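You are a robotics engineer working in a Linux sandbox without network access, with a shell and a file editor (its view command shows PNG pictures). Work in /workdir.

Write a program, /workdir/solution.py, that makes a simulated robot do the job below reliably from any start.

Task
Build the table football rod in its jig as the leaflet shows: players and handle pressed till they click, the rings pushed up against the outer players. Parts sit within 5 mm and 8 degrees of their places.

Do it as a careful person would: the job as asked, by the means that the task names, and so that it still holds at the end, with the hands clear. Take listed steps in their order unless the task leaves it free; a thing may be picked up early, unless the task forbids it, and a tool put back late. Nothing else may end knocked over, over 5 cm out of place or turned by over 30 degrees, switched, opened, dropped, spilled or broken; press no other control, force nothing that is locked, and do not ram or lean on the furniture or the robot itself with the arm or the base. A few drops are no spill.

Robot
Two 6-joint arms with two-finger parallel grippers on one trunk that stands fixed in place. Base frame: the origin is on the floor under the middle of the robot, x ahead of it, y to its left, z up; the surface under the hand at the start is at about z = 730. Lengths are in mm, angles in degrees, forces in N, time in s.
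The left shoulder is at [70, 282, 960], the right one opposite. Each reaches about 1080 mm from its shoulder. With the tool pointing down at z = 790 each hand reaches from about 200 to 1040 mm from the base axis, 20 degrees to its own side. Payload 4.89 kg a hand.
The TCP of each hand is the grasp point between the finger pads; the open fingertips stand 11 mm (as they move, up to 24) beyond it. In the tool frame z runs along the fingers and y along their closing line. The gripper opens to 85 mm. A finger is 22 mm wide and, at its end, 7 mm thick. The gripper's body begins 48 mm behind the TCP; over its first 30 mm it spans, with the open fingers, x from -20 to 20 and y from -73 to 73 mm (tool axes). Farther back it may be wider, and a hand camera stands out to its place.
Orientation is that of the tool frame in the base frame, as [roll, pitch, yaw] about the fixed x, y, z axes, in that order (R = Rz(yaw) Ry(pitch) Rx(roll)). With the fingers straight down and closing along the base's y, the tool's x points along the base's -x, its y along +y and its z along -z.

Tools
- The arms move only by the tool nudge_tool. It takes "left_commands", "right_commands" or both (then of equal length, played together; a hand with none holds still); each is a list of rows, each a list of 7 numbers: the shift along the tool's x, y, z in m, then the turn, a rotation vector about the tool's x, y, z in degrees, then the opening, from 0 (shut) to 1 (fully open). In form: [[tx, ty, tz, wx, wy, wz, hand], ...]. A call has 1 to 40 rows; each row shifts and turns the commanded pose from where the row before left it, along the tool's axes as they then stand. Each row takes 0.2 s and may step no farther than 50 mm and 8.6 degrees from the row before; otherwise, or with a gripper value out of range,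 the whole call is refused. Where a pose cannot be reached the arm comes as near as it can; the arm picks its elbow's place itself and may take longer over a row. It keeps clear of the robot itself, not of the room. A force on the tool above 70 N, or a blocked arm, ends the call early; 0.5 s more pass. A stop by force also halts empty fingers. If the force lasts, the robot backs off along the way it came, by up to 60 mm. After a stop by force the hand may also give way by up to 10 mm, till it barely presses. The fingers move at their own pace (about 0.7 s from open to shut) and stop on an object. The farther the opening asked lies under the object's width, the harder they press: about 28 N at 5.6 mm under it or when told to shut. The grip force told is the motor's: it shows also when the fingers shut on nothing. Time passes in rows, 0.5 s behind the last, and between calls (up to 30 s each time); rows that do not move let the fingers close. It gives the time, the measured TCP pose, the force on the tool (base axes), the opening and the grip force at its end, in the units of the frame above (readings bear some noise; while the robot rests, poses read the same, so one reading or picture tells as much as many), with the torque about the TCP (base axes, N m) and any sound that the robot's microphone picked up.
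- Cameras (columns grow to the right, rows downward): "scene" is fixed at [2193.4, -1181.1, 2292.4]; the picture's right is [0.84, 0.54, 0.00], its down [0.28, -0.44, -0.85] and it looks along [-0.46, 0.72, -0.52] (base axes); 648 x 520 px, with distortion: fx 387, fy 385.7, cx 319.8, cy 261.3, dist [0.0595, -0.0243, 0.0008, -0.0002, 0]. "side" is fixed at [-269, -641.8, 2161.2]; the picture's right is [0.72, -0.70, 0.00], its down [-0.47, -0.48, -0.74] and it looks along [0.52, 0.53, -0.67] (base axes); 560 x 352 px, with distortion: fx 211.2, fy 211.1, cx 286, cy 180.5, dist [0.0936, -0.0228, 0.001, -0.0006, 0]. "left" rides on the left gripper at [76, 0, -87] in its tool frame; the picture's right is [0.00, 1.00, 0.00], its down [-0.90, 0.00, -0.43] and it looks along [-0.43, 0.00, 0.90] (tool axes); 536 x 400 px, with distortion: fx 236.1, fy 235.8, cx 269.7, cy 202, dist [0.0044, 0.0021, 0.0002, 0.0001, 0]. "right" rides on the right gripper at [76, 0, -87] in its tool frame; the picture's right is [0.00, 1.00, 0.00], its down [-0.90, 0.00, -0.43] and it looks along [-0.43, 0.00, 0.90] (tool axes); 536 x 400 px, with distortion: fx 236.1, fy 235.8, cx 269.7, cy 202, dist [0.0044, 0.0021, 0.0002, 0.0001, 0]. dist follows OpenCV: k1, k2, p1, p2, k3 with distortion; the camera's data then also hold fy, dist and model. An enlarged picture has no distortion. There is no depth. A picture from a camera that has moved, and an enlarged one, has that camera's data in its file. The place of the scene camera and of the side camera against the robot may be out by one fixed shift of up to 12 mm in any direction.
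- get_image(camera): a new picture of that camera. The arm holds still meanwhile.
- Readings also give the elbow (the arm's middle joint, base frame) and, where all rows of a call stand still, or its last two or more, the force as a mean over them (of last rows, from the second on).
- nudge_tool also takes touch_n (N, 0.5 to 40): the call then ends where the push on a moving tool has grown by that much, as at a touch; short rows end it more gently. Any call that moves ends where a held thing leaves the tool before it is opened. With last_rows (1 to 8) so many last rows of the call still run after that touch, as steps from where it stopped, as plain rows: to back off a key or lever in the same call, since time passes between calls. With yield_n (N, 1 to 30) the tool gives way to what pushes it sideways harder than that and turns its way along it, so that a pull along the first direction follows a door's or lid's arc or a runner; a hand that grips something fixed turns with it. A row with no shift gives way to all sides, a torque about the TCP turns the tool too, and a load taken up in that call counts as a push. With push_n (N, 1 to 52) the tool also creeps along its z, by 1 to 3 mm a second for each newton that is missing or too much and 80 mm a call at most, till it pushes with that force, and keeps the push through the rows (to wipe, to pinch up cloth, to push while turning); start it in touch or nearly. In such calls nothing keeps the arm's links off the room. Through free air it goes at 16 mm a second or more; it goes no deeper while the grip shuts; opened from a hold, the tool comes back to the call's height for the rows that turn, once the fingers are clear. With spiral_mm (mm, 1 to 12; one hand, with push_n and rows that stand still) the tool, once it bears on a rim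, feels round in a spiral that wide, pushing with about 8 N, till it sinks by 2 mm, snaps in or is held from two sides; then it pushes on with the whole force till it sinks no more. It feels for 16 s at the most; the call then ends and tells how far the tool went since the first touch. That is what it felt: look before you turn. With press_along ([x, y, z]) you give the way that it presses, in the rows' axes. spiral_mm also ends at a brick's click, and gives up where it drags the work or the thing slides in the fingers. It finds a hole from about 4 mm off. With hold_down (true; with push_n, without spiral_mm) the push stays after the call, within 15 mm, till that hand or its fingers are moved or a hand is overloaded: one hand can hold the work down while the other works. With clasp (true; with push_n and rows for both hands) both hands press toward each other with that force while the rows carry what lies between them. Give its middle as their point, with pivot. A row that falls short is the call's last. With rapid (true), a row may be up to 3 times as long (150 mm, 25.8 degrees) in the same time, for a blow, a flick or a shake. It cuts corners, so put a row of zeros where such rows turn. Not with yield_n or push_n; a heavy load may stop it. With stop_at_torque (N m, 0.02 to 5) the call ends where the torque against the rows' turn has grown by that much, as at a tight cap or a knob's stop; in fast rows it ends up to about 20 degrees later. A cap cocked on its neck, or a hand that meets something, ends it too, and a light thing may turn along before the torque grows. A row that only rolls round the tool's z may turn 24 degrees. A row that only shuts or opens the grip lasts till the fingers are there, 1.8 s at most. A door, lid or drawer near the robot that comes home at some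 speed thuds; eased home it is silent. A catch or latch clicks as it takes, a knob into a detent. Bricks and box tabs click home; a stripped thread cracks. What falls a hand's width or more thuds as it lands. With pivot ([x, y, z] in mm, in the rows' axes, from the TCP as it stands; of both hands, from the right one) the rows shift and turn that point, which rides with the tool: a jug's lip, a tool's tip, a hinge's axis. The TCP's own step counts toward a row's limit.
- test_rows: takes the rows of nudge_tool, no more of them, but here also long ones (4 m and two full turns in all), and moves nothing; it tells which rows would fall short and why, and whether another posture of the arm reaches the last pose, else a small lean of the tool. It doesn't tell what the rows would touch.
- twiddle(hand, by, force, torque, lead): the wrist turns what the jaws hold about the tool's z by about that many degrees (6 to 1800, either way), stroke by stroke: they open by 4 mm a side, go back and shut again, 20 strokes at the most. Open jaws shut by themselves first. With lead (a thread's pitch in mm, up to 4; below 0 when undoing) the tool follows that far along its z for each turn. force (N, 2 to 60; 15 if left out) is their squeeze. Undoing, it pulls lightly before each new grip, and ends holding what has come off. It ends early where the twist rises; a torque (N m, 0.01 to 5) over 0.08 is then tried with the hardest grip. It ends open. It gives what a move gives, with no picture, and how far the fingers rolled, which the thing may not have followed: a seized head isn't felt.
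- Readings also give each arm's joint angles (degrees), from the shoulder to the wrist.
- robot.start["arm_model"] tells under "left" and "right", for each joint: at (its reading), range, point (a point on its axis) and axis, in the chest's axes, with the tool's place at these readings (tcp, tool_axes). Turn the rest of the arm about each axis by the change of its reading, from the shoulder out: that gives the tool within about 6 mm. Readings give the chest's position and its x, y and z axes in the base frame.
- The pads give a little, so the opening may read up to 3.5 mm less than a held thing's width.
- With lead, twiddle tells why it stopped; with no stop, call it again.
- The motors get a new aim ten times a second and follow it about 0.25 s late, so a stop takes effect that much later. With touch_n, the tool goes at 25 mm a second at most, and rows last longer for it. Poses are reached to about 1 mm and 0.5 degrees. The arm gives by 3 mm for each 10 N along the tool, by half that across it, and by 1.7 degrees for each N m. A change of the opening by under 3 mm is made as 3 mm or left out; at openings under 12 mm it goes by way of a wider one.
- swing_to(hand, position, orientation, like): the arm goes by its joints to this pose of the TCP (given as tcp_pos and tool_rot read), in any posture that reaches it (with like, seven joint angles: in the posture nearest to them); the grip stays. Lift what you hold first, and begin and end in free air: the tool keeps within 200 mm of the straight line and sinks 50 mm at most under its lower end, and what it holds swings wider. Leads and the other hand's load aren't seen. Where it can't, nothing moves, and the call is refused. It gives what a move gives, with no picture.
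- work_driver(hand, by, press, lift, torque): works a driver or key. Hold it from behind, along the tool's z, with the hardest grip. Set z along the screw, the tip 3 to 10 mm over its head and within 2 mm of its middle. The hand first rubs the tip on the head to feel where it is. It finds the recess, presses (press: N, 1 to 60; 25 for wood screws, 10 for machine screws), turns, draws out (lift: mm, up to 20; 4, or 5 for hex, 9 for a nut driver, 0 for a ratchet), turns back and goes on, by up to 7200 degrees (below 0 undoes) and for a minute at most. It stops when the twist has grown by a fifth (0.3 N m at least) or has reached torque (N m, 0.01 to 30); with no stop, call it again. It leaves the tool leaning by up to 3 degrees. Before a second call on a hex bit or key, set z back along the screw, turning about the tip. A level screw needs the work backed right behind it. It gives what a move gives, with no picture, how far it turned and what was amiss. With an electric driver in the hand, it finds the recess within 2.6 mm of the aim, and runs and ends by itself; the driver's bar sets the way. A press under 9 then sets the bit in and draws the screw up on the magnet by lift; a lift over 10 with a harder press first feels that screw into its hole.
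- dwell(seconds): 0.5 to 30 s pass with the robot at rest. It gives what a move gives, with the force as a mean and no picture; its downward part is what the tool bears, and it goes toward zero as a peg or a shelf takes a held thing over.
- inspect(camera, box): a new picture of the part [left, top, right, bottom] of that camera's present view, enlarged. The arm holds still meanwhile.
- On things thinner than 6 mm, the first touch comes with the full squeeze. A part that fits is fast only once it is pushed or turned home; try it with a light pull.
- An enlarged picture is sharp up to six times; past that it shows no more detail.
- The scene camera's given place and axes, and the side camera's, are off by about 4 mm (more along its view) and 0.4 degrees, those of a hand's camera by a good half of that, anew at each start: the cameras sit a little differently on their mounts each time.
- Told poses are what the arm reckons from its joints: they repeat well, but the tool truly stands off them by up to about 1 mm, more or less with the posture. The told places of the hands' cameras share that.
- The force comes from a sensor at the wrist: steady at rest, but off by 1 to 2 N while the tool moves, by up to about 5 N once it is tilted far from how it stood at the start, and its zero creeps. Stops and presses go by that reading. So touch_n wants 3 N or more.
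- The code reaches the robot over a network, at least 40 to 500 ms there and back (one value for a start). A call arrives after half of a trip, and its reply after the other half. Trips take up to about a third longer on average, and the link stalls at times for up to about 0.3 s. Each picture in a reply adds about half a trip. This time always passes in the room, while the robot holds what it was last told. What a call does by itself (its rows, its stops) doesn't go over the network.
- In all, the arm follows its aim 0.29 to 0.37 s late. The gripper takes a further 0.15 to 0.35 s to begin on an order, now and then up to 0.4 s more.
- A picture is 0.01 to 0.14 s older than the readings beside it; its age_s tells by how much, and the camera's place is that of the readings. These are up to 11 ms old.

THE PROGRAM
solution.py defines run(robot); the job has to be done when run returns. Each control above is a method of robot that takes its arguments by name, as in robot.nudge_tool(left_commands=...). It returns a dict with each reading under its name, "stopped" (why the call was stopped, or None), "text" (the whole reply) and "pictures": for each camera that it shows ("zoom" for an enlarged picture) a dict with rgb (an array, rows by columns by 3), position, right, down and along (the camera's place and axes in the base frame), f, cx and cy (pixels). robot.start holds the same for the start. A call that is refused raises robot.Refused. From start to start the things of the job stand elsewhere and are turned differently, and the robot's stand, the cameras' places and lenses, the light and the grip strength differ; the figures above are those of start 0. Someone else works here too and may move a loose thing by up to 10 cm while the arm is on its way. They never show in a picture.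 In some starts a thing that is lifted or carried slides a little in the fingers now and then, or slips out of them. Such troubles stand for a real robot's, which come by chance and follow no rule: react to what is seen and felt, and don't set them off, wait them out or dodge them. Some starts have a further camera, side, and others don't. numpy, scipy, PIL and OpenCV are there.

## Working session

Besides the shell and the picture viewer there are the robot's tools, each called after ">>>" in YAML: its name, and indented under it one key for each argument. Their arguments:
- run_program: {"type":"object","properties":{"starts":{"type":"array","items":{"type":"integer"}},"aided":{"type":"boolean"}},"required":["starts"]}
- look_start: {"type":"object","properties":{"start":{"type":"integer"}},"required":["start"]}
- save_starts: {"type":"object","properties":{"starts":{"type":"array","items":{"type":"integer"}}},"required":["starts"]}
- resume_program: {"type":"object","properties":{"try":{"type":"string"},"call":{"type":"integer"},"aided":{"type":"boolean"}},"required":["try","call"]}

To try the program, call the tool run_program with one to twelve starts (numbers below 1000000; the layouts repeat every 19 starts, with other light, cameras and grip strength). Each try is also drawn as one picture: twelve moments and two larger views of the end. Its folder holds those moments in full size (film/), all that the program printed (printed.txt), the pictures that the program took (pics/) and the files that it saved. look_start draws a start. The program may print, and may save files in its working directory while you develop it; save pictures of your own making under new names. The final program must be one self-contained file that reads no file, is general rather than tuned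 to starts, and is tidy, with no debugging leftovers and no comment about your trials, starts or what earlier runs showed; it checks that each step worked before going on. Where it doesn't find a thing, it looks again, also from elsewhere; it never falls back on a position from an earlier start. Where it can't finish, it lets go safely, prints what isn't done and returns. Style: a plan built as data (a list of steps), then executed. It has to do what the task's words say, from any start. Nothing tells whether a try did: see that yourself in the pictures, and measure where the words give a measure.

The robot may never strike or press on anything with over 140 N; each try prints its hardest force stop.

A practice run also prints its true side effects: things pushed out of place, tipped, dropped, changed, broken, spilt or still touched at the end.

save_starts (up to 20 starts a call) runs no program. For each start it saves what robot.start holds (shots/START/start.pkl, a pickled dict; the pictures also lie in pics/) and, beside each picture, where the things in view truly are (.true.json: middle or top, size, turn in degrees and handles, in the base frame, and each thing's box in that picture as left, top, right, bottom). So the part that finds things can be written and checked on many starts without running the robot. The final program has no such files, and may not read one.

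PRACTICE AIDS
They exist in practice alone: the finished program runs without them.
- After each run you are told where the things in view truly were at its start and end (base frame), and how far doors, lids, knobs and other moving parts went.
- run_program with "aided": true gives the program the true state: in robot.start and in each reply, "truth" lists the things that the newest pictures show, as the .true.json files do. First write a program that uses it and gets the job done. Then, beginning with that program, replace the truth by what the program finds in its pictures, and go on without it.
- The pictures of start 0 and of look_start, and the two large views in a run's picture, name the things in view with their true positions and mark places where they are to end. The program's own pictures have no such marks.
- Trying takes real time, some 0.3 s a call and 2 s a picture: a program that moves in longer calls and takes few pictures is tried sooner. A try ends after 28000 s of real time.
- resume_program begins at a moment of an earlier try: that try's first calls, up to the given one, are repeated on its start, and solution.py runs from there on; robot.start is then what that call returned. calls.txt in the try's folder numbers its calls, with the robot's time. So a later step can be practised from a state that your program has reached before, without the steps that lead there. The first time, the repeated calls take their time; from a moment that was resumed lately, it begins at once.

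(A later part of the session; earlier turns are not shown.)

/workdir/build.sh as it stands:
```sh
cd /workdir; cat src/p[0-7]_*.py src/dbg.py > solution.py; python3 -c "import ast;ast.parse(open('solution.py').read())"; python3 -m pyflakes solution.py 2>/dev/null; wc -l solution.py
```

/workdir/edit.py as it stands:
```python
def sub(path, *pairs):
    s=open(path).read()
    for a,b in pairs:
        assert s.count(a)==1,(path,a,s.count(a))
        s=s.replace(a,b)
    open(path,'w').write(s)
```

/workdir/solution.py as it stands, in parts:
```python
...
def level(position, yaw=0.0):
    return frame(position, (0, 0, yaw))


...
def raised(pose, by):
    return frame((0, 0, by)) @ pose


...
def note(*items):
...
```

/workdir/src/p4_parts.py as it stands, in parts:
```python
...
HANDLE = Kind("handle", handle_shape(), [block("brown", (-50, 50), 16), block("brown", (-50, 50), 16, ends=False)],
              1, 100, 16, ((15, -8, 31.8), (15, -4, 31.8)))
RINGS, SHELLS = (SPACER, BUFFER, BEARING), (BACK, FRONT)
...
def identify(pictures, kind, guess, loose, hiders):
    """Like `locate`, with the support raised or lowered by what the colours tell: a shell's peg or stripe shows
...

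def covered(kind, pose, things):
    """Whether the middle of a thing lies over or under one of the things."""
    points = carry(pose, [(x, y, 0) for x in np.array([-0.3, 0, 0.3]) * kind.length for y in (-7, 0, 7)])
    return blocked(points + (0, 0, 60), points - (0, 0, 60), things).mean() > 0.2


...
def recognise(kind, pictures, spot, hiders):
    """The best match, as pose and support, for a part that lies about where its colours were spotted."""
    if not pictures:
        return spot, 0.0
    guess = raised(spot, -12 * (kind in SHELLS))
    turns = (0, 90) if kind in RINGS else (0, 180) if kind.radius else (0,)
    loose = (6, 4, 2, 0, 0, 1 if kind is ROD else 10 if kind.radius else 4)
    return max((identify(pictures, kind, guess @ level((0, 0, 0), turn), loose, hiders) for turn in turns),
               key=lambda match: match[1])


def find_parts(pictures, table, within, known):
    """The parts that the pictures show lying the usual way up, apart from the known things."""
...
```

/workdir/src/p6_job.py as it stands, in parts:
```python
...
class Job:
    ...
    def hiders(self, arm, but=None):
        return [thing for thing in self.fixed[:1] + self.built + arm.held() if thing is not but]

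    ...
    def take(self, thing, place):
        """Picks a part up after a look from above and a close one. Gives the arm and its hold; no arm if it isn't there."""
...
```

```bash
cd /workdir && cat src/p5_*.py src/p7_*.py
```

```text
# ------------------------------------------------------------------ an arm

class Trouble(Exception):
    """Something did not go as planned."""


class Arm:
    def __init__(self, robot, side, last_seen):
        start, self.last_seen = robot.start, last_seen
        self.robot, self.side, self.outward = robot, side, 1 if side == "left" else -1
        self.base = np.add(start["arm_model"][side]["point"][0][:2], start["chest position"][:2])
        self.opening, self.clicks = 85.0, 0
        self.load = None          # what the fingers hold, in the tool's axes
        self.least_width = 0.0    # under this the load is gone
        self.way = []             # the tool's poses from where the load can be left up into free air
        self.jig = None           # where this arm finds the jig
        self.mount = np.eye(4)
        self.read(start)
        self.aim = self.pose      # where the tool stands but for the chance error of each move
        self.camera = Picture(start["pictures"][side], self.mount, None)
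        self.camera.told = inverse(self.pose) @ self.camera.told

    def read(self, reply):
        self.pose = frame(reply[self.side + "_tcp_pos"])
        self.pose[:3, :3] = Rotation.from_euler("xyz", reply[self.side + "_tool_rot"], degrees=True).as_matrix()
        self.width, self.force = reply[self.side + "_grip_width"], np.array(reply[self.side + "_wrist_force"])
        self.clicks += "snap" in reply["text"] or "click" in reply["text"]

    def held(self):
        """The load where it is now, as a list."""
        return [Thing(self.load.kind, self.pose @ self.load.pose)] if self.load else []

    def look(self, at=None, span=0.0):
        """A picture, or an enlarged one of the `span` mm around a point."""
        if at is None:
            data = self.robot.get_image(camera=self.side)["pictures"][self.side]
        else:
            point = carry(inverse(self.pose), at)
            half = span * self.camera.focal * (1, 0.75) / np.linalg.norm(point - self.camera.pose[:3, 3])
            middle = np.clip(self.camera.project(point), half, self.camera.rgb.shape[1::-1] - half)
            box = [int(edge) for edge in (*(middle - half), *(middle + half))]
            data = self.robot.inspect(camera=self.side, box=box)["pictures"]["zoom"]
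        return Picture(data, self.mount, Thing(Kind("gripper", gripper_shape(self.width)), self.pose))

    def bearing(self, pose):
        return np.degrees(np.arctan2(*(pose[:2, 3] - self.base)[::-1]))

    def heading(self, pose):
        """The tool's yaw, counted the way that the wrist can turn."""
        return self.bearing(pose) + (yaw_of(pose) - self.bearing(pose) + 180) % 360 - 180

    def reach(self, pose):
        return np.linalg.norm(pose[:2, 3] - self.base)

    def rows(self, poses, step=45.0, turn=7.5):
        """Rows through the poses in straight lines that bend only to keep away from the shoulder."""
        rows, last = [], self.aim
        for start, goal in zip([self.aim, *poses], poses):
            swing, shift = self.heading(goal) - self.heading(start), goal[:3, 3] - start[:3, 3]
            rest = turn_of(inverse(start) @ frame(turn=(0, 0, -swing)) @ goal)
            count = int(max(np.linalg.norm(shift) / step, (abs(swing) + np.linalg.norm(rest)) / turn)) + 1
            for share in np.arange(1, count + 1) / count:
                pose = frame(turn=(0, 0, swing * share)) @ start @ frame(turn=rest * share)
                pose[:3, 3] = start[:3, 3] + shift * share
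                nearest = min(self.reach(start), self.reach(goal), 330)
                pose[:2, 3] = self.base + (pose[:2, 3] - self.base) * max(1, nearest / self.reach(pose))
                rows.append(self.row(inverse(last) @ pose))
                last = pose
        return rows

    def row(self, change):
        return np.r_[change[:3, 3] / 1000, turn_of(change), self.opening / 85].tolist()

    def can_reach(self, poses):
        rows = self.rows(poses, step=300, turn=60)
        try:
            return "fall short" not in self.robot.test_rows(**{self.side + "_commands": rows})["text"]
        except self.robot.Refused:
            return False

    def play(self, rows, **options):
        """Runs the rows and tells whether they were stopped."""
        for first in range(0, len(rows), 40):
            reply = self.robot.nudge_tool(**{self.side + "_commands": rows[first:first + 40]}, **options)
            self.read(reply)
            for row in rows[first:first + 40]:
                self.aim = self.aim @ frame(np.multiply(row[:3], 1000), row[3:6])
            miss = inverse(self.aim) @ self.pose
            trust = 1 if reply["stopped"] or not slight(miss, 1.3) else 0.35
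            self.aim = self.aim @ frame(miss[:3, 3] * trust, turn_of(miss) * trust)
            for thing in self.held():
                self.last_seen[thing.kind] = thing.pose
                if self.width < self.least_width:
                    self.load, self.opening = None, self.least_width + 13
                    raise Trouble(f"the {thing.kind.name} slipped out of the fingers")
            if reply["stopped"]:
                return True
        return False

    def go(self, *poses, within=1.3):
        """Moves through free air, then makes up for what is left over."""
        for _ in range(3):
            if self.play(self.rows(poses)):
                raise Trouble(f"the {self.side} arm was stopped on its way")
            poses = poses[-1:]
            if slight(inverse(self.pose) @ poses[0], within):
                return
        if distance(self.pose, poses[0]) > within + 2:
            raise Trouble(f"the {self.side} arm falls short")

    def feel(self, *poses, force=6.0, step=2.0):
        """Moves slowly through the poses and tells whether the tool met something on the way."""
        return self.play(self.rows(poses, step) + [self.row(np.eye(4))] * 2, touch_n=force)

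    def press(self, direction, limit=42.0, most=21.0):
        """Presses on by small steps till a click or the limit, eases off again and tells whether it clicked."""
        step, clicks, before, steps = self.pose[:3, :3].T @ direction * 1.5, self.clicks, self.force, 0
        while self.clicks == clicks and (before - self.force) @ direction < limit and 1.5 * steps < most:
            self.play([self.row(frame(step))])
            steps += 1
        while (before - self.force) @ direction > 4 and steps:
            self.play([self.row(frame(-step))])
            steps -= 1
        return self.clicks > clicks

    def grip(self, opening):
        """Sets the fingers, anew where a stop has halted them."""
        self.opening = opening
        for _ in range(3):
            if not self.play([self.row(np.eye(4))]):
                return

    def close_in(self, tool, kind):
        if self.feel(tool, step=5) and distance(self.pose, tool) > 3:
            raise Trouble(f"the fingers met something on their way to the {kind.name}")

    def grasp(self, kind, tool, hold):
        """Moves the open fingers onto a part and shuts them."""
        self.close_in(tool, kind)
        x, _, z = (inverse(self.pose) @ tool)[:3, 3]
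        self.grip(kind.squeeze)
        if kind.squeeze:
            self.play([self.row(np.eye(4))] * 2)
        self.least_width = kind.squeeze + 0.6 if kind.squeeze else hold.width - 3.5
        note("grasp", self.side, self.pose, self.width, "hold", hold.tool, hold.cost)
        if not self.least_width < self.width < hold.width + 2.5:
            self.grip(hold.width + 10)
            raise Trouble(f"the fingers missed the {kind.name}")
        self.load = Thing(kind, frame((x, 0, z)) @ inverse(hold.tool))

    def release(self):
        self.load = None
        self.grip(self.width + 10)


# ------------------------------------------------------------------ the plan

@dataclass
class Step:
    text: str
    action: object
    kind: Kind = None
    place: np.ndarray = None    # in the jig's axes
    vital: bool = True          # whether the later steps need it


PLAYERS = tuple(zip(("left", "middle", "right"), NESTS))
PLAN = [
    Step("find the jig and the parts", Job.survey),
    *(Step(f"lay the {name} back shell", Job.lay, BACK, level((0, y, PEDESTAL))) for name, y in PLAYERS),
    Step("lay the rod", Job.lay, ROD, ROD_PLACE),
    *(step for name, y in PLAYERS for step in (
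        Step(f"lay the {name} front shell", Job.lay, FRONT, level((0, y, AXIS))),
        Step(f"press the {name} player shut", Job.press, FRONT, level((0, y, AXIS)), vital=False))),
    Step("thread the left spacer", Job.thread, SPACER, on_rod(213)),
    Step("thread the left buffer", Job.thread, BUFFER, on_rod(233)),
    Step("thread the right spacer", Job.thread, SPACER, on_rod(-213)),
    Step("thread the right buffer", Job.thread, BUFFER, on_rod(-233)),
    Step("thread the bearing", Job.thread, BEARING, on_rod(-257)),
    Step("put the handle on", Job.thread, HANDLE, on_rod(-335)),
    Step("press the handle home", Job.push_up, HANDLE, on_rod(-335), vital=False),
    Step("push the right rings up", Job.push_up, BEARING, on_rod(-257), vital=False),
    Step("push the left rings up", Job.push_up, BUFFER, on_rod(233), vital=False),
]
ATTEMPTS = 5


def attempt(text, action, troubles):
    try:
        action()
        return True
    except troubles as trouble:
        print(f"Trouble in '{text}': {trouble}")
        return False


def carry_out(job, step, troubles):
    """Does one step, recovering and trying again where something goes wrong."""
    for _ in range(ATTEMPTS):
        note("STEP", step.text)
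        if attempt(step.text, lambda: step.action(job, step.kind, step.place), troubles):
            return True
        any(attempt("recover", job.recover, troubles) for _ in range(2))
    return False


def run(robot):
    job, troubles, undone = Job(robot), (Trouble, robot.Refused), []
    for step in PLAN:
        if any(earlier.vital for earlier in undone) or not carry_out(job, step, troubles):
            undone.append(step)
    for arm in job.arms.values():
        attempt("clear the hands", lambda: job.park(arm), troubles)
    print("Not done: " + "; ".join(step.text for step in undone) if undone else "The rod is built.")
```

```bash
cd /workdir && sed -n 1,270p src/p6_*.py
```

```text
# ------------------------------------------------------------------ the job

ALOFT, HIGH = TABLE + 104, TABLE + 310    # for carrying, and for looking over the table
LANE = 120.0                              # up to this x of the jig the hand can turn clear of the leaflet
VIEWS = ({"right": ((450, -520), (730, -520), (730, -130), (450, -130)), "left": ((730, 260), (450, 260))},
         {"right": ((420, -330), (600, -600), (760, -330), (600, -60)), "left": ((600, 400), (760, 90), (420, 90))})
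JIG_VIEWS = (((10, 0, 160), 0, 0), ((0, 40, 150), 90, 0), ((0, 0, 110), 0, 35), ((0, -40, 150), -90, 0))
NEST_TRIES = ((0, 0), (0, 0), (1, 0), (-1, 0), (0, 1), (0, -1), (1, 1), (-1, -1), (-1, 1), (1, -1), (0, 2), (0, -2))
BORE_TRIES = ((0, 0), (0, 1.5), (0, -1.5), (0, 3), (0, -3), (1, 0), (-1, 0), (1, 2), (-1, 2), (1, -2), (-1, -2), (0, 4.5))
WAYS_OUT = [(0, 0), *(level((0, 0, 0), yaw)[:2, 0] * far for far in (35, 70, 110) for yaw in range(0, 360, 45))]
SURE = 0.55                               # the support from which a match counts


def aloft(pose):
    return raised(pose, max(0, ALOFT - pose[2, 3]))


class Job:
    def __init__(self, robot):
        self.last_seen = {}                    # for each kind, where to look first if one is missing
        self.arms = {side: Arm(robot, side, self.last_seen) for side in ("left", "right")}
        self.out = list(self.arms.values())    # the arms that are not parked
        self.fixed, self.built, self.loose = [], [], []
        self.surveys, self.misses, self.ground = 0, 0, None

    # ---------------------------------------------------------- what is where

    @property
    def jig(self):
        return self.fixed[0].pose

    @property
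    def known(self):
        return self.fixed + self.built + self.loose

    def hiders(self, arm, but=None):
        return [thing for thing in self.fixed[:1] + self.built + arm.held() if thing is not but]

    def placed(self, kind, place):
        """The part that has been built in at a place, or None."""
        return next((t for t in self.built if t.kind is kind and distance(t.pose, self.jig @ place) < 150), None)

    def forget(self, thing):
        (self.built if thing in self.built else self.loose).remove(thing)
        self.last_seen[thing.kind] = thing.pose

    # ---------------------------------------------------------- getting about

    def in_lane(self, pose):
        return frame((min(0, self.jig[0, 3] + LANE - pose[0, 3]), 0, 0)) @ pose if self.fixed else pose

    def route(self, start, goal):
        up, over = aloft(start), aloft(goal)
        if distance(up, over) < 50 and np.linalg.norm(turn_of(inverse(up) @ over)) < 20:
            return [up, over, goal]
        return [up, self.in_lane(up), self.in_lane(over), over, goal]

    def park(self, arm):
        if arm in self.out:
            up = aloft(arm.pose) if self.fixed else raised(arm.pose, max(0, HIGH - arm.pose[2, 3]))
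            arm.go(up, self.in_lane(up), tool_pose((400, 560 * arm.outward, HIGH), 0, 15), within=8)
            self.out.remove(arm)

    def other(self, arm):
        return self.arms["left" if arm.side == "right" else "right"]

    def travel(self, arm, goal, within=1.3):
        self.park(self.other(arm))
        self.out = [arm]
        arm.go(*self.route(arm.pose, goal), within=within)

    def nearest_arms(self, *poses):
        return sorted(self.arms.values(), key=lambda arm: max(map(arm.reach, poses)) - 60 * (arm in self.out))

    def arm_for(self, start, *poses):
        """The arm that can travel to `start` and go on through the poses, or None."""
        for arm in self.nearest_arms(start, *poses):
            if max(map(arm.reach, [start, *poses])) < 1000:
                self.park(self.other(arm))
                if arm.can_reach([*self.route(arm.pose, start), *poses]):
                    return arm
        return None

    # ---------------------------------------------------------- looking

    def look_over_table(self):
        pictures = {"left": [], "right": []}
        for side, views in VIEWS[self.surveys % len(VIEWS)].items():
            arm = self.arms[side]
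            self.park(arm)
            self.park(self.other(arm))
            self.out, arm.opening = [arm], 85
            for x, y in views:
                arm.go(tool_pose((x, y, HIGH), 0, 15), within=8)
                pictures[side].append(arm.look())
        self.surveys += 1
        return pictures["right"] + pictures["left"]

    @staticmethod
    def find_jig(pictures):
        view = TopView(pictures, TABLE + 14)
        for _, spot in view.spot(JIG.looks, np.arange(-30, 31, 2), 0.77, view.table()):
            right = [picture for picture in pictures if picture.mount is pictures[0].mount]
            return locate(right, JIG, raised(spot, -14), (5, 5, 0, 0, 0, 1))[0]
        raise Trouble("the jig is not to be seen")

    def calibrate(self, arm, jig):
        """Finds the jig and the camera's mount together, from views with the tool turned different ways."""
        pictures, matches = [], []
        for (x, y, z), yaw, tilt in JIG_VIEWS:
            self.travel(arm, jig @ tool_pose((x, y + 100 * arm.outward, z), yaw, tilt), within=8)
            pictures.append(arm.look())
        for shift in product((0, -5, 5), (0, -6, 6), (0,)):
            arm.mount[:] = np.eye(4)
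            match = locate(pictures, JIG, jig @ frame(shift), (2.5, 2.5, 2.5, 0.1, 0.1, 0.5), (), (2.5, 2.5, 2.5, 0.4, 0.4, 0.4))
            matches.append((*match, arm.mount.copy()))
        jig, _, arm.mount[:] = max(matches, key=lambda match: match[1])
        board = jig @ frame((0, 95 * arm.outward, 0)) @ grip_pose((15, BOARD, 0))
        arm.opening = 0
        self.travel(arm, raised(board, 14))
        if not arm.feel(raised(board, -6), force=4):
            raise Trouble("the jig is not to be felt")
        note("felt", arm.pose[2, 3] - board[2, 3])
        jig = raised(jig, arm.pose[2, 3] - board[2, 3])
        for _ in range(2):
            jig, support = locate(pictures, JIG, jig, (1, 1, 0, 0.05, 0.05, 0.2), loose_mount=(1, 1, 1, 0.15, 0.15, 0.15))
        note("calibrate", arm.side, jig, support, arm.mount)
        if support < SURE:
            arm.mount[:] = np.eye(4)
            raise Trouble("the jig is not made out")
        arm.jig = jig
        return pictures

    def survey(self, *_):
        """Finds all the loose parts anew, and the first time the jig and the leaflet."""
        pictures = self.look_over_table()
        if not all(arm.jig is not None for arm in self.arms.values()):
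            self.fixed = [Thing(JIG, self.find_jig(pictures))]
            for arm in self.arms.values():
                pictures += self.calibrate(arm, self.jig)
                self.fixed[0].pose = arm.jig
        self.ground = TopView(pictures, self.jig[2, 3])
        within = self.ground.table()
        if missing(LEAFLET, self.fixed):
            spots = self.ground.spot(LEAFLET.looks, np.arange(-20, 21), 0.77, within)
            self.fixed += [Thing(LEAFLET, pose) for _, pose in spots[:1]]
        self.loose = find_parts(pictures, self.jig[2, 3], within, self.fixed + self.built)
        self.loose.sort(key=lambda thing: -thing.pose[1, 3])
        note("survey", *[item for thing in self.fixed + self.loose for item in ("\n   ", thing.kind.name, thing.pose)])

    def search(self):
        """Looks for the parts that are missing where they were last seen, then wherever their colours show."""
        for kind in PARTS:
            if missing(kind, self.known) and kind in self.last_seen:
                self.examine(kind, self.last_seen.pop(kind))
        if any(missing(kind, self.known) for kind in PARTS):
            pictures = self.look_over_table()
            within = TopView(pictures, self.jig[2, 3]).table()
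            for picture in pictures:
                picture.fade([thing for thing in self.known if thing.kind is not JIG], 0)
            views = [TopView(pictures, self.jig[2, 3] + height) for height in (12, 30, 48)]
            for kind in PARTS:
                for spot in stray_spots(kind, views, within)[:4] if missing(kind, self.known) else ():
                    if missing(kind, self.known):
                        self.examine(kind, spot)

    def examine(self, kind, near, again=True):
        """Looks at a spot from three sides and notes the part if it lies there, or hangs on the rod."""
        spot, aside = level((*near[:2, 3], self.jig[2, 3] + 20), yaw_of(near)), 200 if kind is ROD else 75
        views = [self.in_lane(tool_pose(spot[:3, 3] + (-10, y, 110), 0, tilt)) for y, tilt in ((aside, 0), (0, 35), (-aside, 0))]
        arm, pictures = self.arm_for(*views), []
        if not arm:
            return
        arm.opening = 85
        for view in views:
            self.travel(arm, view, within=8)
            pictures.append(arm.look() if kind is ROD else arm.look(spot[:3, 3], 120))
        pose, support = make_out(kind, pictures, spot, self.known)
        note("examine", kind.name, spot, "->", pose, support)
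        if again and support > 0.3 and np.linalg.norm((pose - spot)[:2, 3]) > 40:
            self.examine(kind, pose, again=False)
        elif support > SURE:
            on_axis = np.linalg.norm((inverse(self.jig @ ROD_PLACE) @ pose)[1:3, 3]) < 5
            threaded = kind in (*RINGS, HANDLE) and on_axis
            if threaded:
                y = (inverse(self.jig) @ pose)[1, 3]
                pose = self.jig @ on_rod(y)
            (self.built if threaded else self.loose).insert(0, Thing(kind, pose))

    def find_load(self, arm, pictures):
        """Measures how the load sits in the fingers."""
        kind = arm.load.kind
        squashed = np.diag([1, arm.width / kind.grips[0][2] if kind.squeeze else 1, 1, 1])
        pitch = 0.2 if kind is ROD else 0.4
        tight = np.array([1.5, 0.6, 0.5 if kind.radius else 0.3, 0, pitch, pitch])
        matches = [locate(pictures, kind, arm.pose @ arm.load.pose @ squashed, tight * wider, self.built)
                   for wider in (1, (4, 1, 14, 0, 12, 1))]
        pose, support = matches[1] if matches[1][1] > matches[0][1] + 0.08 else matches[0]
        load = inverse(arm.pose) @ pose @ inverse(squashed)
        note("load", kind.name, inverse(arm.load.pose) @ load, matches[0][1], "wide", inverse(arm.pose @ arm.load.pose) @ matches[1][0] @ inverse(squashed), matches[1][1])
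        if support > 0.35:
            arm.load.pose = frame(load[:3, 3], turn_of(load))

    # ---------------------------------------------------------- taking and leaving

    def hand_fits(self, tool, width):
        """Whether the open hand gets from the lane to a pose without touching anything."""
        hand, near = hand_points(width + 10), backed(tool, 32)
        return (carry(tool, hand)[:, 2].min() > self.jig[2, 3]
                and clear(hand, [tool, near, aloft(near), self.in_lane(aloft(near))], self.known))

    def way_out(self, kind, tool, hold):
        """The way on which a part is lifted, sideways at first if it lies under something; None if there is none."""
        body = carry(inverse(hold.tool), kind.shape.points())
        both = np.vstack([body, hand_points(hold.width + 10)])
        lift = max(ALOFT - tool[2, 3], TABLE + 70 - carry(tool, body)[:, 2].min(), 20)
        for x, y in WAYS_OUT:
            up, out, top = raised(tool, 4), frame((x, y, 4)) @ tool, frame((x, y, lift)) @ tool
            if clear(both, [up, out] if x or y else [], self.known) and clear(both, [raised(out, 8), top, self.in_lane(top)], self.known):
                return [tool, up, out, top]
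        return None

    def plan_grasp(self, thing, place):
        """The arm, the hold and the way out with which a part can be taken; after misses, less plain ones."""
        kind, target, skip = thing.kind, self.jig @ place, (0, 0, 2, 6)[self.misses % 4]
        grasps = ((tool, hold) for tool, hold in ways_to_take(thing, target) if self.hand_fits(tool, hold.width))
        for tool, hold in islice(grasps, skip, skip + 24):
            way = self.way_out(kind, tool, hold)
            if way:
                goal = target @ hold.tool
                entry = goal if kind.length > 100 else target @ frame((90, 0, 0)) @ hold.tool
                arm = self.arm_for(backed(tool, 32), *way, *([*self.route(way[-1], entry), goal] if hold.direct else []))
                if arm:
                    return arm, hold, way
        self.misses += 1
        raise Trouble(f"the {kind.name} lies where no hand can take it")

    def take(self, thing, place):
        """Picks a part up after a look from above and a close one. Gives the arm and its hold; no arm if it isn't there."""
        kind = thing.kind
        self.forget(thing)
        for height, doubts in ((48, (5, 2, 5)), (0, (2, 1.5, 2)), (0, None)):
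            on_table = kind in SHELLS and thing.pose[2, 2] > 0.999 and abs(thing.pose[2, 3] - self.jig[2, 3]) < 4
            if on_table:
                thing.pose = level((*thing.pose[:2, 3], self.jig[2, 3]), yaw_of(thing.pose))
            arm, hold, way = self.plan_grasp(thing, place)
            arm.opening, stop = hold.width + 10, raised(backed(way[0], 32), height)
            if doubts or distance(arm.pose, stop) > 8:
                self.travel(arm, stop)
            if doubts:
                picture = arm.look(thing.pose[:3, 3], 100 if kind.length > 50 else 50)
                loose = lying(thing.pose, *np.multiply(doubts, (1, 0.05 if on_table else 1, 0.15 if kind is ROD else 1)))
                pose, support = identify([picture], kind, thing.pose, loose, self.hiders(arm))
                note("look", kind.name, inverse(thing.pose) @ pose, support)
                if support < SURE:
                    return None, hold
                thing.pose = pose
        self.misses += 1
        arm.go(backed(way[0], 30))
        arm.grasp(kind, way[0], hold)
        arm.way, self.misses = way, 0
        arm.go(*way[1:], within=8)
        return arm, hold

    def put_down(self, arm):
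        self.travel(arm, arm.way[-1])
        arm.feel(*arm.way[-2:0:-1], raised(arm.way[0], -5), force=4, step=4)
        arm.release()
        arm.go(backed(arm.pose, 32), within=8)
```

```bash
cd /workdir && sed -n 270,500p src/p6_*.py; cat src/dbg.py; cat brief.sh edit.py
```

```text
    def hand_over(self, giver):
        """Passes a shell that is upside down to the other hand, which takes it from its other face."""
        def stance(arm, y, tilt):
            return tool_pose((400, y * arm.outward, TABLE + 250), 90 * arm.outward, tilt)

        taker, kind = self.other(giver), giver.load.kind
        grip = CHEST if inverse(giver.load.pose)[0, 3] + inverse(giver.load.pose)[0, 2] * 24 < 0 else HIPS
        self.travel(giver, stance(giver, 120, 0), within=8)
        self.out, taker.opening = [giver, taker], grip[2] + 10
        try:
            taker.go(stance(taker, 220, 0), within=8)
            giver.go(stance(giver, 20, 75))
            shell = giver.held()[0].pose
            hold = Hold(min((grip_pose(grip, flip, tilt) for flip in (0, 180) for tilt in (0, -15, -30)),
                            key=lambda tool: np.linalg.norm(turn_of(inverse(shell @ tool) @ stance(taker, 0, 75)))), grip[2], 0)
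            taker.go(backed(shell @ hold.tool, 45))
            fingers = Thing(Kind("gripper", gripper_shape(giver.width)), giver.pose)
            found, support = locate([taker.look(shell[:3, 3], 100)], kind, shell, (2.5, 2, 1.5, 0, 2, 1), [fingers])
            note("hand over", inverse(shell) @ found, support, "hold", hold.tool)
            tool = (found if support > 0.4 else shell) @ hold.tool
            taker.go(backed(tool, 25))
            taker.grasp(kind, tool, hold)
            taker.way = []
            giver.release()
        finally:
            for arm in sorted(self.out, key=lambda arm: arm.load is not None):
                arm.go(backed(arm.pose, 50), stance(arm, 220, 0), within=8)
        return taker

    def free_way(self, arm):
        """The way down to a free part of the table for a shell, face up or leaning so that it falls face up."""
        kind, load = arm.load.kind, arm.load.pose
        spots = sorted(product(np.arange(340, self.jig[0, 3] + 60, 40), np.arange(-520, 521, 40)),
                       key=lambda spot: np.linalg.norm(spot - np.array([450, 330 * arm.outward])))
        for spot in spots:
            area = np.c_[patch((-85, 85), (-85, 85), (13, 13)) + spot, np.full(169, self.jig[2, 3])]
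            if (self.ground.at("green", area) > 0.5).mean() < 0.8 or blocked(area + (0, 0, 60), area, self.known).any():
                continue
            for roll, yaw in product((0, 55, -55), (0, 180, 90, -90)):
                pose = level((*spot, self.jig[2, 3] + (18 if roll else 7)), yaw) @ kind.rolled(roll)
                tool = pose @ inverse(load)
                if tool[2, 2] < -0.7 and abs(yaw_of(tool)) < 100 and self.hand_fits(tool, 34) \
                        and arm.can_reach(self.route(arm.pose, tool)):
                    return [tool, raised(tool, 25)]
        raise Trouble(f"there is no room for the {kind.name}")

    def fetch(self, kind, place):
        """Gives the arm that has picked up a part for a place, or None if the place is filled already."""
        for _ in range(8):
            if not self.placed(kind, place):
                self.search()
            if self.placed(kind, place):
                return None
            things = [thing for thing in self.loose if thing.kind is kind]
            if not things:
                self.survey()
                continue
            arm, hold = self.take(things[0], place)
            if arm and hold.direct:
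                return arm
            if arm:
                arm = self.hand_over(arm) if hold.tool[2, 2] > 0.5 else arm
                self.park(self.other(arm))
                arm.way = self.free_way(arm)
                self.put_down(arm)
        raise Trouble(f"no {kind.name} is to be had")

    # ---------------------------------------------------------- the steps

    def lay(self, kind, place):
        """Lowers a shell or the rod into its place, trying a little to each side till it sinks in."""
        arm = self.fetch(kind, place)
        if not arm:
            return
        for dx, dy in NEST_TRIES:
            target = self.aim_at(arm, kind, place)
            tool = target @ frame((dy, dx, 0) if kind is ROD else (dx, dy, 0)) @ inverse(arm.load.pose)
            arm.go(raised(tool, 24), raised(tool, 16))
            arm.go(raised(tool, 9))
            arm.feel(raised(tool, -3), force=4)
            note("seat", inverse(tool) @ arm.pose, arm.force)
            if arm.pose[2, 3] - tool[2, 3] < 2:
                break
        else:
            raise Trouble(f"the {kind.name} does not sink into its place")
        arm.release()
        arm.go(raised(arm.pose, 45))
        loose = (1.5, 1.5, 1.5, 0, *((0.15, 0.15) if kind is ROD else (1.5, 1)))
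        pose, support = identify([arm.look()], kind, target, loose, self.hiders(arm))
        miss = inverse(target) @ pose
        note("confirm", kind.name, miss, support)
        if support < 0.4 or np.linalg.norm(miss[:3, 3]) > 3 or np.linalg.norm(turn_of(miss)) > 2.5:
            raise Trouble(f"the {kind.name} does not lie in its place")
        self.built.append(Thing(kind, pose))

    def aim_at(self, arm, kind, place):
        """Holds the load over its place and measures both. Gives where the load has to go."""
        target, aside = arm.jig @ place, -np.copysign(42, place[1, 3]) * (kind is FRONT)
        self.travel(arm, target @ frame((0, aside, 24)) @ inverse(arm.load.pose))
        pictures = [arm.look(), arm.look(carry(target, (-15, aside / 2, 10)), 80)]
        self.find_load(arm, pictures)
        if kind is FRONT:
            found, support = locate(pictures, BACK, raised(target, PEDESTAL - AXIS), (1, 0.8, 0.3, 0, 0, 0.5),
                                    self.hiders(arm, but=self.placed(BACK, place)))
            found = raised(found, AXIS - PEDESTAL)
        else:
            found, support = locate(pictures, JIG, arm.jig, (0.5, 0.5, 0.2, 0, 0, 0.05), self.hiders(arm)[1:])
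            found = found @ place
        note("target", inverse(target) @ found, support)
        return found if support > 0.4 else target

    def press(self, kind, place):
        """Presses a front shell down with the shut fingers till it clicks."""
        self.lay(kind, place)
        arm = self.nearest_arms(self.jig @ place)[0]
        tool = arm.jig @ place @ grip_pose((13, 14, 0))
        self.travel(arm, raised(tool, 20))
        arm.grip(0)
        if not arm.feel(raised(tool, -4), force=4, step=3) or arm.pose[2, 3] - tool[2, 3] > 2.5:
            self.forget(self.placed(kind, place))
            raise Trouble(f"the {kind.name} does not sit on its pegs")
        note("press from", arm.pose[2, 3] - tool[2, 3])
        clicked = arm.press(-arm.jig[:3, 2])
        note("press", clicked, arm.pose[2, 3] - tool[2, 3])
        arm.go(raised(tool, 20))
        if not clicked:
            raise Trouble(f"the {kind.name} did not click")

    def thread(self, kind, place):
        """Slips a ring or the handle over the rod's end and slides it up to what is there."""
        arm = self.fetch(kind, place)
        if not arm:
            return
        to_end = level((0, 0, 0), yaw_of(place) - yaw_of(ROD_PLACE)) @ frame(((ROD.length + kind.length) / 2, 0, 0))
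        entry, mouth = arm.jig @ ROD_PLACE @ to_end, (15 - kind.length / 2 if kind is HANDLE else 5 - kind.length / 2, 0, 0)

        def tool(depth, dy=0, dz=0):
            return entry @ frame((-depth, dy, dz)) @ inverse(arm.load.pose)

        self.travel(arm, tool(-12))
        for dy, dz in BORE_TRIES:
            pictures = [arm.look(carry(entry, mouth), 48)]
            self.find_load(arm, pictures)
            rod, support = locate(pictures, ROD, arm.jig @ ROD_PLACE, (2, 0.8, 0.2, 0, 0, 0),
                                  self.hiders(arm, but=self.placed(ROD, ROD_PLACE)))
            note("rod", inverse(arm.jig @ ROD_PLACE) @ rod, support)
            entry = rod @ to_end
            arm.go(tool(-4, dy, dz))
            before = arm.force
            touched = arm.feel(tool(12, dy, dz))
            note("enter", dy, dz, touched, inverse(tool(0)) @ arm.pose, arm.force - before)
            if kind.squeeze:
                self.find_load(arm, [arm.look(carry(entry, mouth), 48)])
            depth = -(inverse(entry) @ arm.held()[0].pose)[0, 3]
            if depth > 7:
                break
            arm.go(frame(entry[:3, 0] * (depth + 12)) @ arm.aim)
        else:
            raise Trouble(f"the {kind.name} does not go onto the rod")
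        rest = (inverse(arm.held()[0].pose) @ arm.jig @ place)[0, 3]
        home = frame(entry[:3, 0] * (rest + 0.5) - (0, 0, 0.4)) @ arm.aim
        for _ in range(3):
            touched = arm.feel(home, step=4)
            note("slide", touched, inverse(home) @ arm.pose, arm.force - before)
            if distance(arm.pose, home) < 4:
                break
        self.built.append(arm.held()[0])
        arm.release()
        self.gap(arm, self.built[-1], place)

    def gap(self, arm, thing, place):
        """How far a part on the rod stands out beyond its place, reckoned from the outer player."""
        kind, nest = thing.kind, level((0, np.copysign(NESTS[0], place[1, 3]), AXIS))
        self.travel(arm, raised(thing.pose @ grip_pose(kind.grips[0]), 45))
        picture = arm.look()
        pose, support = identify([picture], kind, thing.pose, (4, 0.8, 0.5, 0, 0, 0.5), self.hiders(arm, but=thing))
        if support < 0.35:
            self.forget(thing)
            raise Trouble(f"the {kind.name} is not made out on the rod")
        thing.pose = pose
        player, sure = locate([picture], FRONT, arm.jig @ nest, (1, 1, 0.3, 0, 0, 0.5), self.hiders(arm, but=self.placed(FRONT, nest)))
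        jig = frame(player[:3, 3] - (arm.jig @ nest)[:3, 3]) @ arm.jig if sure > SURE else arm.jig
        note("gap", kind.name, inverse(jig @ place) @ pose, support, sure)
        return (inverse(jig @ place) @ pose)[0, 3]

    def push_up(self, kind, place):
        """Pushes the outermost ring till the rings lie against the player, or the handle till it clicks."""
        self.thread(kind, place)
        thing = self.placed(kind, place)
        arm = self.nearest_arms(thing.pose)[0]
        behind = {BUFFER: (30, -6, 19), HANDLE: (66, -6, 0)}.get(kind)
        arm.opening = behind[2] if behind else kind.grips[0][2] + 10
        gap = self.gap(arm, thing, place)
        if gap < 1.2 and kind is not HANDLE:
            return
        middle = arm.jig @ place
        middle[:3, 3] = thing.pose[:3, 3]
        tool, inward = middle @ grip_pose(behind or kind.grips[0]), -middle[:3, 0]
        arm.go(raised(tool, 40))
        arm.close_in(tool, kind)
        if not behind:
            arm.grip(0)
        arm.feel(frame(inward * (gap + {BUFFER: 5.5, HANDLE: 8}.get(kind, 0.5))) @ tool)
        note("pushed", inverse(tool) @ arm.pose)
        clicked = kind is HANDLE and arm.press(inward)
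        note("pressed", inverse(tool) @ arm.pose)
        thing.pose = frame(inward * gap) @ thing.pose
        if behind:
            arm.go(frame(-3 * inward) @ arm.aim)
        else:
            arm.release()
        if kind is HANDLE and not clicked:
            raise Trouble("the handle did not click")
        if abs(self.gap(arm, thing, place)) > (4 if kind is HANDLE else 2):
            raise Trouble(f"the {kind.name} is not yet home")

    def recover(self):
        """Puts back what is held and lifts the hands."""
        for arm in list(self.out):
            if arm.load:
                arm.way = arm.way or self.free_way(arm)
                self.put_down(arm)
            arm.grip(arm.opening)
            arm.go(aloft(arm.pose), within=8)




import pickle, time, sys, resource, base64, zlib
LOG, STATES, NOTES = [], {}, open("notes.txt", "w", buffering=1)
RESUME = None
_locate, _run, _carry_out, _print = locate, run, carry_out, print


def note(*items):
    def show(v):
        if isinstance(v, np.ndarray) and v.shape == (4, 4):
            return "(%.1f %.1f %.1f | %.1f %.1f %.1f)" % (*v[:3, 3], *turn_of(v))
        if isinstance(v, np.ndarray):
            return "[" + " ".join("%.1f" % x for x in v) + "]"
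        return "%.2f" % v if isinstance(v, (float, np.floating)) else str(v)
    _print(*map(show, items), file=NOTES)


def print(*items):
    _print(*items)
    _print(*items, file=NOTES)


def locate(pictures, kind, guess, loose, hiders=(), loose_mount=(0, 0, 0, 0, 0, 0)):
    pics = [(p.told.copy(), p.centre, p.mount.copy(), p.gripper.pose, p.gripper.kind.shape.solids[0, 1] * 2 + 1) for p in pictures]
    out = _locate(pictures, kind, guess, loose, hiders, loose_mount)
    LOG.append(dict(pics=pics, kind=kind.name, guess=guess.copy(), loose=np.array(loose), by=sys._getframe(2 if sys._getframe(1).f_code.co_name == "identify" else 1).f_code.co_name,
                    hiders=[(t.kind.name, t.pose.copy()) for t in hiders], out=out))
    return out


def carry_out(job, step, troubles):
    spy = job.arms["left"].robot
    dump = lambda things: [(t.kind.name, t.pose.copy()) for t in things]
    STATES[step.text] = dict(call=spy.n, fixed=dump(job.fixed), built=dump(job.built), loose=dump(job.loose), surveys=job.surveys,
                             out=[a.side for a in job.out], green=None if job.ground is None else np.packbits(job.ground.share("green") > 0.5),
                             arms={s: dict(jig=a.jig, mount=a.mount.copy(), opening=a.opening, aim=a.aim, pose=a.pose) for s, a in job.arms.items()})
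    note("AT call", spy.n, "cpu", time.process_time(), "MB", resource.getrusage(resource.RUSAGE_SELF).ru_maxrss // 1024)
    return _carry_out(job, step, troubles)


class Spy:
    def __init__(self, robot):
        self._r, self.start, self.Refused, self.known, self.n, self.last = robot, robot.start, robot.Refused, [], 0, None
        self.see(robot.start, True)

    def see(self, reply, quiet=False):
        self.truth = reply.get("truth") or []
        for t in self.truth:
            c = np.array(t["centre"])
            if not any(n == t["name"] and np.abs(c - k).max() < 3 for n, k in self.known):
                self.known.append((t["name"], c))
                if not quiet and "nozzle" not in t["name"]:
                    note("      TRUE", t["name"], t["centre"], t["yaw"], t["tilt"], t["foot_top_z"])

    def __getattr__(self, name):
        def call(**k):
            self.n += 1
            reply = getattr(self._r, name)(**k)
            if name in ("get_image", "inspect"):
                self.see(reply)
            elif name == "nudge_tool":
                self.last, text = reply, reply["text"]
                if "heard" in text or (reply["stopped"] and "as much as was asked" not in str(reply["stopped"])):
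                    note("      CALL", self.n, reply.get("clock"), str(reply["stopped"])[:100], text[text.find("heard"):][:40].split("\n")[0] if "heard" in text else "")
            return reply
        return call


def resumed_job(spy):
    state, start = pickle.loads(zlib.decompress(base64.b64decode(RESUME)))
    kinds = {k.name: k for k in (JIG, LEAFLET, BACK, FRONT, ROD, SPACER, BUFFER, BEARING, HANDLE)}
    spy.start, spy.n = start, state["call"]
    job = Job(spy)
    for name in ("fixed", "built", "loose"):
        setattr(job, name, [Thing(kinds[k], p) for k, p in state[name]])
    job.surveys, job.out = state["surveys"], [job.arms[s] for s in state["out"]]
    job.ground = TopView([], 730)
    job.ground.shares["green"] = np.ones(TopView.SIZE) if state.get("green") is None else np.unpackbits(state["green"]).reshape(TopView.SIZE) * 1.0
    for s, a in job.arms.items():
        d = state["arms"][s]
        a.jig, a.opening, a.aim, a.pose = d["jig"], d["opening"], d["aim"], d["pose"]
        a.mount[:] = d["mount"]
    return job, state["step"]


def run(robot):
    global Job, PLAN
    spy = Spy(robot)
    STATES["start"] = {k: v for k, v in robot.start.items() if k != "pictures"}
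    if not RESUME:
        STATES["start"]["pictures"] = {s: {**robot.start["pictures"][s], "rgb": np.zeros_like(robot.start["pictures"][s]["rgb"])} for s in ("left", "right")}
    try:
        if RESUME:
            job, text = resumed_job(spy)
            STATES["start"] = spy.start
            if "experiment" in globals():
                return experiment(job, spy)
            Job = lambda robot: job
            PLAN = PLAN[[s.text for s in PLAN].index(text):]
        _run(spy)
    finally:
        pickle.dump(LOG, open("log.pkl", "wb"))
        pickle.dump(STATES, open("states.pkl", "wb"))


DROPS = None    # (seed, chance per part, kinds)
_play = Arm.play


def play(self, rows, **options):
    spy = self.robot
    if DROPS and self.load:
        if "rng" not in spy.__dict__:
            spy.rng, spy.load, spy.dropped = np.random.default_rng(DROPS[0] + int(spy.start["left_tcp_pos"][0] * 10)), None, set()
        if spy.load is not self.load:
            step = [k for k in STATES][-1]
            spy.load, spy.left = self.load, None
            if step not in spy.dropped and self.load.kind.name in DROPS[2] and spy.rng.random() < DROPS[1]:
                spy.dropped.add(step)
                spy.left = int(spy.rng.integers(3, 14 if self.load.kind in (*RINGS, HANDLE, ROD) else 22))
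        if spy.left is not None and not options:
            if spy.left >= len(rows):
                spy.left -= len(rows)
            else:
                k, spy.left = spy.left, None
                _play(self, rows[:k]) if k else None
                load, opening, self.load = self.load, self.opening, None
                lean = spy.rng.random() < 0.6 and self.pose[2, 3] > 825 and load.kind is not ROD
                if lean:
                    a = spy.rng.uniform(-1, 1, 2) * (40, 25)
                    _play(self, self.rows([raised(self.aim, 25) @ frame(turn=(*a, 0))]))
                    spin = np.sign(a[0]) * spy.rng.uniform(0, 8)
                    _play(self, [[0, 0, 0, spin, 0, 0, min(1, (self.width + 25) / 85)]] * 3)
                else:
                    _play(self, [r[:6] + [min(1, (self.width + 14) / 85)] for r in rows[k:k + 3]])
                note("      DROP", load.kind.name, self.pose, "lean", lean, "call", spy.n)
                self.load, self.least_width = load, 99
                try:
                    return _play(self, [self.row(np.eye(4))])
                finally:
                    self.opening = 45
    return _play(self, rows, **options)


Arm.play = play
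_examine = Job.examine


def examine(self, kind, near, again=True):
    spy = self.arms["left"].robot
    n, known = len(LOG), [(t.kind.name, t.pose.copy()) for t in self.known]
    _examine(self, kind, near, again)
    truth = [t for t in spy.truth if kind.name in t["name"]]
    note("      TRUTH", *[(t["centre"], t["yaw"], t["tilt"], t["foot_top_z"]) for t in truth])
    STATES["start"].setdefault("examined", []).append(dict(kind=kind.name, near=near, known=known, log=(n, len(LOG)), truth=truth, pics=EXAMINED[:]))


Job.examine = examine
_make_out, EXAMINED = make_out, []


def make_out(kind, pictures, spot, known):
    EXAMINED[:] = [spot, [(p.told.copy(), p.centre, p.mount.copy(), p.gripper.pose, 85) for p in pictures]]
    return _make_out(kind, pictures, spot, known)
grep -h "DROP\|examine\|TRUTH\|Trouble\|hand over\|Not done\|is built\|CALL.*force\|CALL.*block\|STEP\|^grasp" runs/$1*/notes.txt | cut -c1-${2:-210}
def sub(path, *pairs):
    s=open(path).read()
    for a,b in pairs:
        assert s.count(a)==1,(path,a,s.count(a))
        s=s.replace(a,b)
    open(path,'w').write(s)
```

```bash
cd /workdir && cp -r src bak/src_ctx_b && python3 - <<'E'
from edit import sub
sub('src/p4_parts.py',
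('''def covered(kind, pose, things):''',
'''def best_turn(pictures, kind, guess, turns, loose, hiders):
    """The best match, as pose and support, with the guess turned by each of the yaws."""
    return max((identify(pictures, kind, guess @ level((0, 0, 0), turn), loose, hiders) for turn in turns),
               key=lambda match: match[1])


def covered(kind, pose, things):'''),
('''    guess = raised(spot, -12 * (kind in SHELLS))
    turns =''','''    turns ='''),
('''    return max((identify(pictures, kind, guess @ level((0, 0, 0), turn), loose, hiders) for turn in turns),
               key=lambda match: match[1])


def find_parts''','''    return best_turn(pictures, kind, raised(spot, -12 * (kind in SHELLS)), turns, loose, hiders)


def find_parts'''),
('if support > 0.35:\n                    matches','if support > 0.3:\n                    matches'))
sub('src/p6_job.py',
('''                pose, support = identify([picture], kind, thing.pose, loose, self.hiders(arm))
                note("look"''','''                turns = (0, 180) if kind is HANDLE else (0,)
                pose, support = best_turn([picture], kind, thing.pose, turns, loose, self.hiders(arm))
                note("look"'''),
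('self.take(things[0], place)','self.take(things[self.misses % len(things)], place)'))
E
bash build.sh; python3 -c "import pyflakes" ; echo 'DROPS = (2, 1.0, ("spacer","buffer","bearing","handle","rod"))' >> solution.py
```

```text
1683 solution.py
Traceback (most recent call last):
  File "<string>", line 1, in <module>
    import pyflakes
ModuleNotFoundError: No module named 'pyflakes'
```

>>> run_program:
  starts: [11,19]
  aided: true

```text
start 11: the program ran to its end; ended at 344 s after 182 calls; force stops 0; side effects: none; picture: runs/035_start11/film.png
truly, at the start (base frame, mm): player back shell middle [457.0, 410.0, 739.0], turned -100.0 degrees; player back shell middle [366.0, -103.0, 739.0], turned -17.0 degrees; player back shell middle [456.0, -476.0, 739.0], turned 46.0 degrees; football rod middle [681.0, -30.0, 758.0], turned 0.0 degrees; spacer middle [622.0, 124.0, 749.0], turned 0.0 degrees; buffer middle [622.0, -24.0, 751.0], turned 91.0 degrees; spacer middle [622.0, 199.0, 749.0], turned 0.0 degrees; buffer middle [622.0, -89.0, 751.0], turned -90.0 degrees; bearing middle [622.0, 55.0, 753.0], turned 180.0 degrees; player front shell middle [368.0, 227.0, 737.0], turned -161.0 degrees; player front shell middle [356.0, 52.0, 737.0], turned -8.0 degrees; player front shell middle [453.0, -323.0, 737.0], turned -121.0 degrees; rod handle middle [622.0, -205.0, 750.0], turned -2.0 degrees; leaflet middle [826.0, -106.0, 863.0], turned -93.0 degrees
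truly, at the end (base frame, mm): player back shell middle [506.0, 200.0, 770.0], turned -90.0 degrees; player back shell middle [506.0, 10.0, 770.0], turned -90.0 degrees; player back shell middle [506.0, -180.0, 770.0], turned -90.0 degrees; football rod middle [654.0, -28.0, 740.0], turned 178.0 degrees; spacer middle [622.0, 124.0, 749.0], turned 0.0 degrees; buffer middle [622.0, -24.0, 751.0], turned 91.0 degrees; spacer middle [622.0, 199.0, 749.0], turned 0.0 degrees; buffer middle [622.0, -89.0, 751.0], turned -90.0 degrees; bearing middle [622.0, 55.0, 753.0], turned 180.0 degrees; player front shell middle [368.0, 227.0, 737.0], turned -161.0 degrees; player front shell middle [356.0, 52.0, 737.0], turned -8.0 degrees; player front shell middle [453.0, -323.0, 737.0], turned -121.0 degrees; rod handle middle [622.0, -206.0, 750.0], turned -2.0 degrees; wash nozzle middle [420.0, -840.0, 746.0], turned -90.0 degrees; wash nozzle middle [480.0, -840.0, 746.0], turned -90.0 degrees; wash nozzle middle [540.0, -840.0, 746.0], turned -90.0 degrees
Trouble in 'lay the rod': the rod slipped out of the fingers
Trouble in 'lay the rod': the rod lies where no hand can take it
Trouble in 'lay the rod': the rod lies where no hand can take it
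Trouble in 'lay the rod': the rod lies where no hand can take it
Trouble in 'lay the rod': the rod lies where no hand can take it
Not done: lay the rod; lay the left front shell; press the left player shut; lay the middle front shell; press the middle player shut; lay the right front shell; press the right player shut; thread the left spacer; thread the left buffer; thread the right spacer; thread the right buffer; thread the bearing; put the handle on; press the handle home; push the right rings up; push the left rings up

start 19: the program ran to its end; ended at 10087 s after 3667 calls; force stops 0; side effects: rod spacer r on the floor; picture: runs/035_start19/film.png
truly, at the start (base frame, mm): player back shell middle [520.0, 353.0, 739.0], turned -62.0 degrees; player back shell middle [617.0, -378.0, 739.0], turned -135.0 degrees; player back shell middle [499.0, -356.0, 739.0], turned 172.0 degrees; football rod middle [781.0, -80.0, 758.0], turned 0.0 degrees; spacer middle [722.0, 74.0, 749.0], turned 0.0 degrees; buffer middle [722.0, -74.0, 751.0], turned 91.0 degrees; spacer middle [722.0, 149.0, 749.0], turned 0.0 degrees; buffer middle [722.0, -139.0, 751.0], turned -90.0 degrees; bearing middle [722.0, 5.0, 753.0], turned 180.0 degrees; player front shell middle [658.0, 320.0, 737.0], turned 35.0 degrees; player front shell middle [468.0, -1.0, 737.0], turned 134.0 degrees; player front shell middle [548.0, -565.0, 737.0], turned -18.0 degrees; rod handle middle [722.0, -255.0, 750.0], turned -2.0 degrees
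truly, at the end (base frame, mm): player back shell middle [607.0, 149.0, 770.0], turned -90.0 degrees; player back shell middle [607.0, -230.0, 770.0], turned -90.0 degrees; player back shell middle [607.0, -41.0, 770.0], turned -90.0 degrees; football rod middle [626.0, -76.0, 775.0], turned 180.0 degrees; spacer middle [626.0, 173.0, 774.0], turned 175.0 degrees; buffer middle [626.0, 201.0, 774.0], turned 180.0 degrees; spacer middle [454.0, 3006.0, 15.0], turned 82.0 degrees; buffer middle [722.0, -139.0, 751.0], turned -90.0 degrees; bearing middle [722.0, 5.0, 753.0], turned 180.0 degrees; player front shell middle [607.0, 149.0, 782.0], turned -90.0 degrees; player front shell middle [607.0, -41.0, 782.0], turned -90.0 degrees; player front shell middle [607.0, -230.0, 782.0], turned -90.0 degrees; rod handle middle [722.0, -255.0, 750.0], turned -2.0 degrees
Trouble in 'lay the rod': the rod slipped out of the fingers
Trouble in 'thread the left spacer': the spacer slipped out of the fingers
Trouble in 'thread the left buffer': the buffer slipped out of the fingers
Trouble in 'thread the right spacer': no spacer is to be had
Trouble in 'thread the right spacer': no spacer is to be had
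Trouble in 'thread the right spacer': no spacer is to be had
Trouble in 'thread the right spacer': no spacer is to be had
Trouble in 'thread the right spacer': no spacer is to be had
Not done: thread the right spacer; thread the right buffer; thread the bearing; put the handle on; press the handle home; push the right rings up; push the left rings up
```

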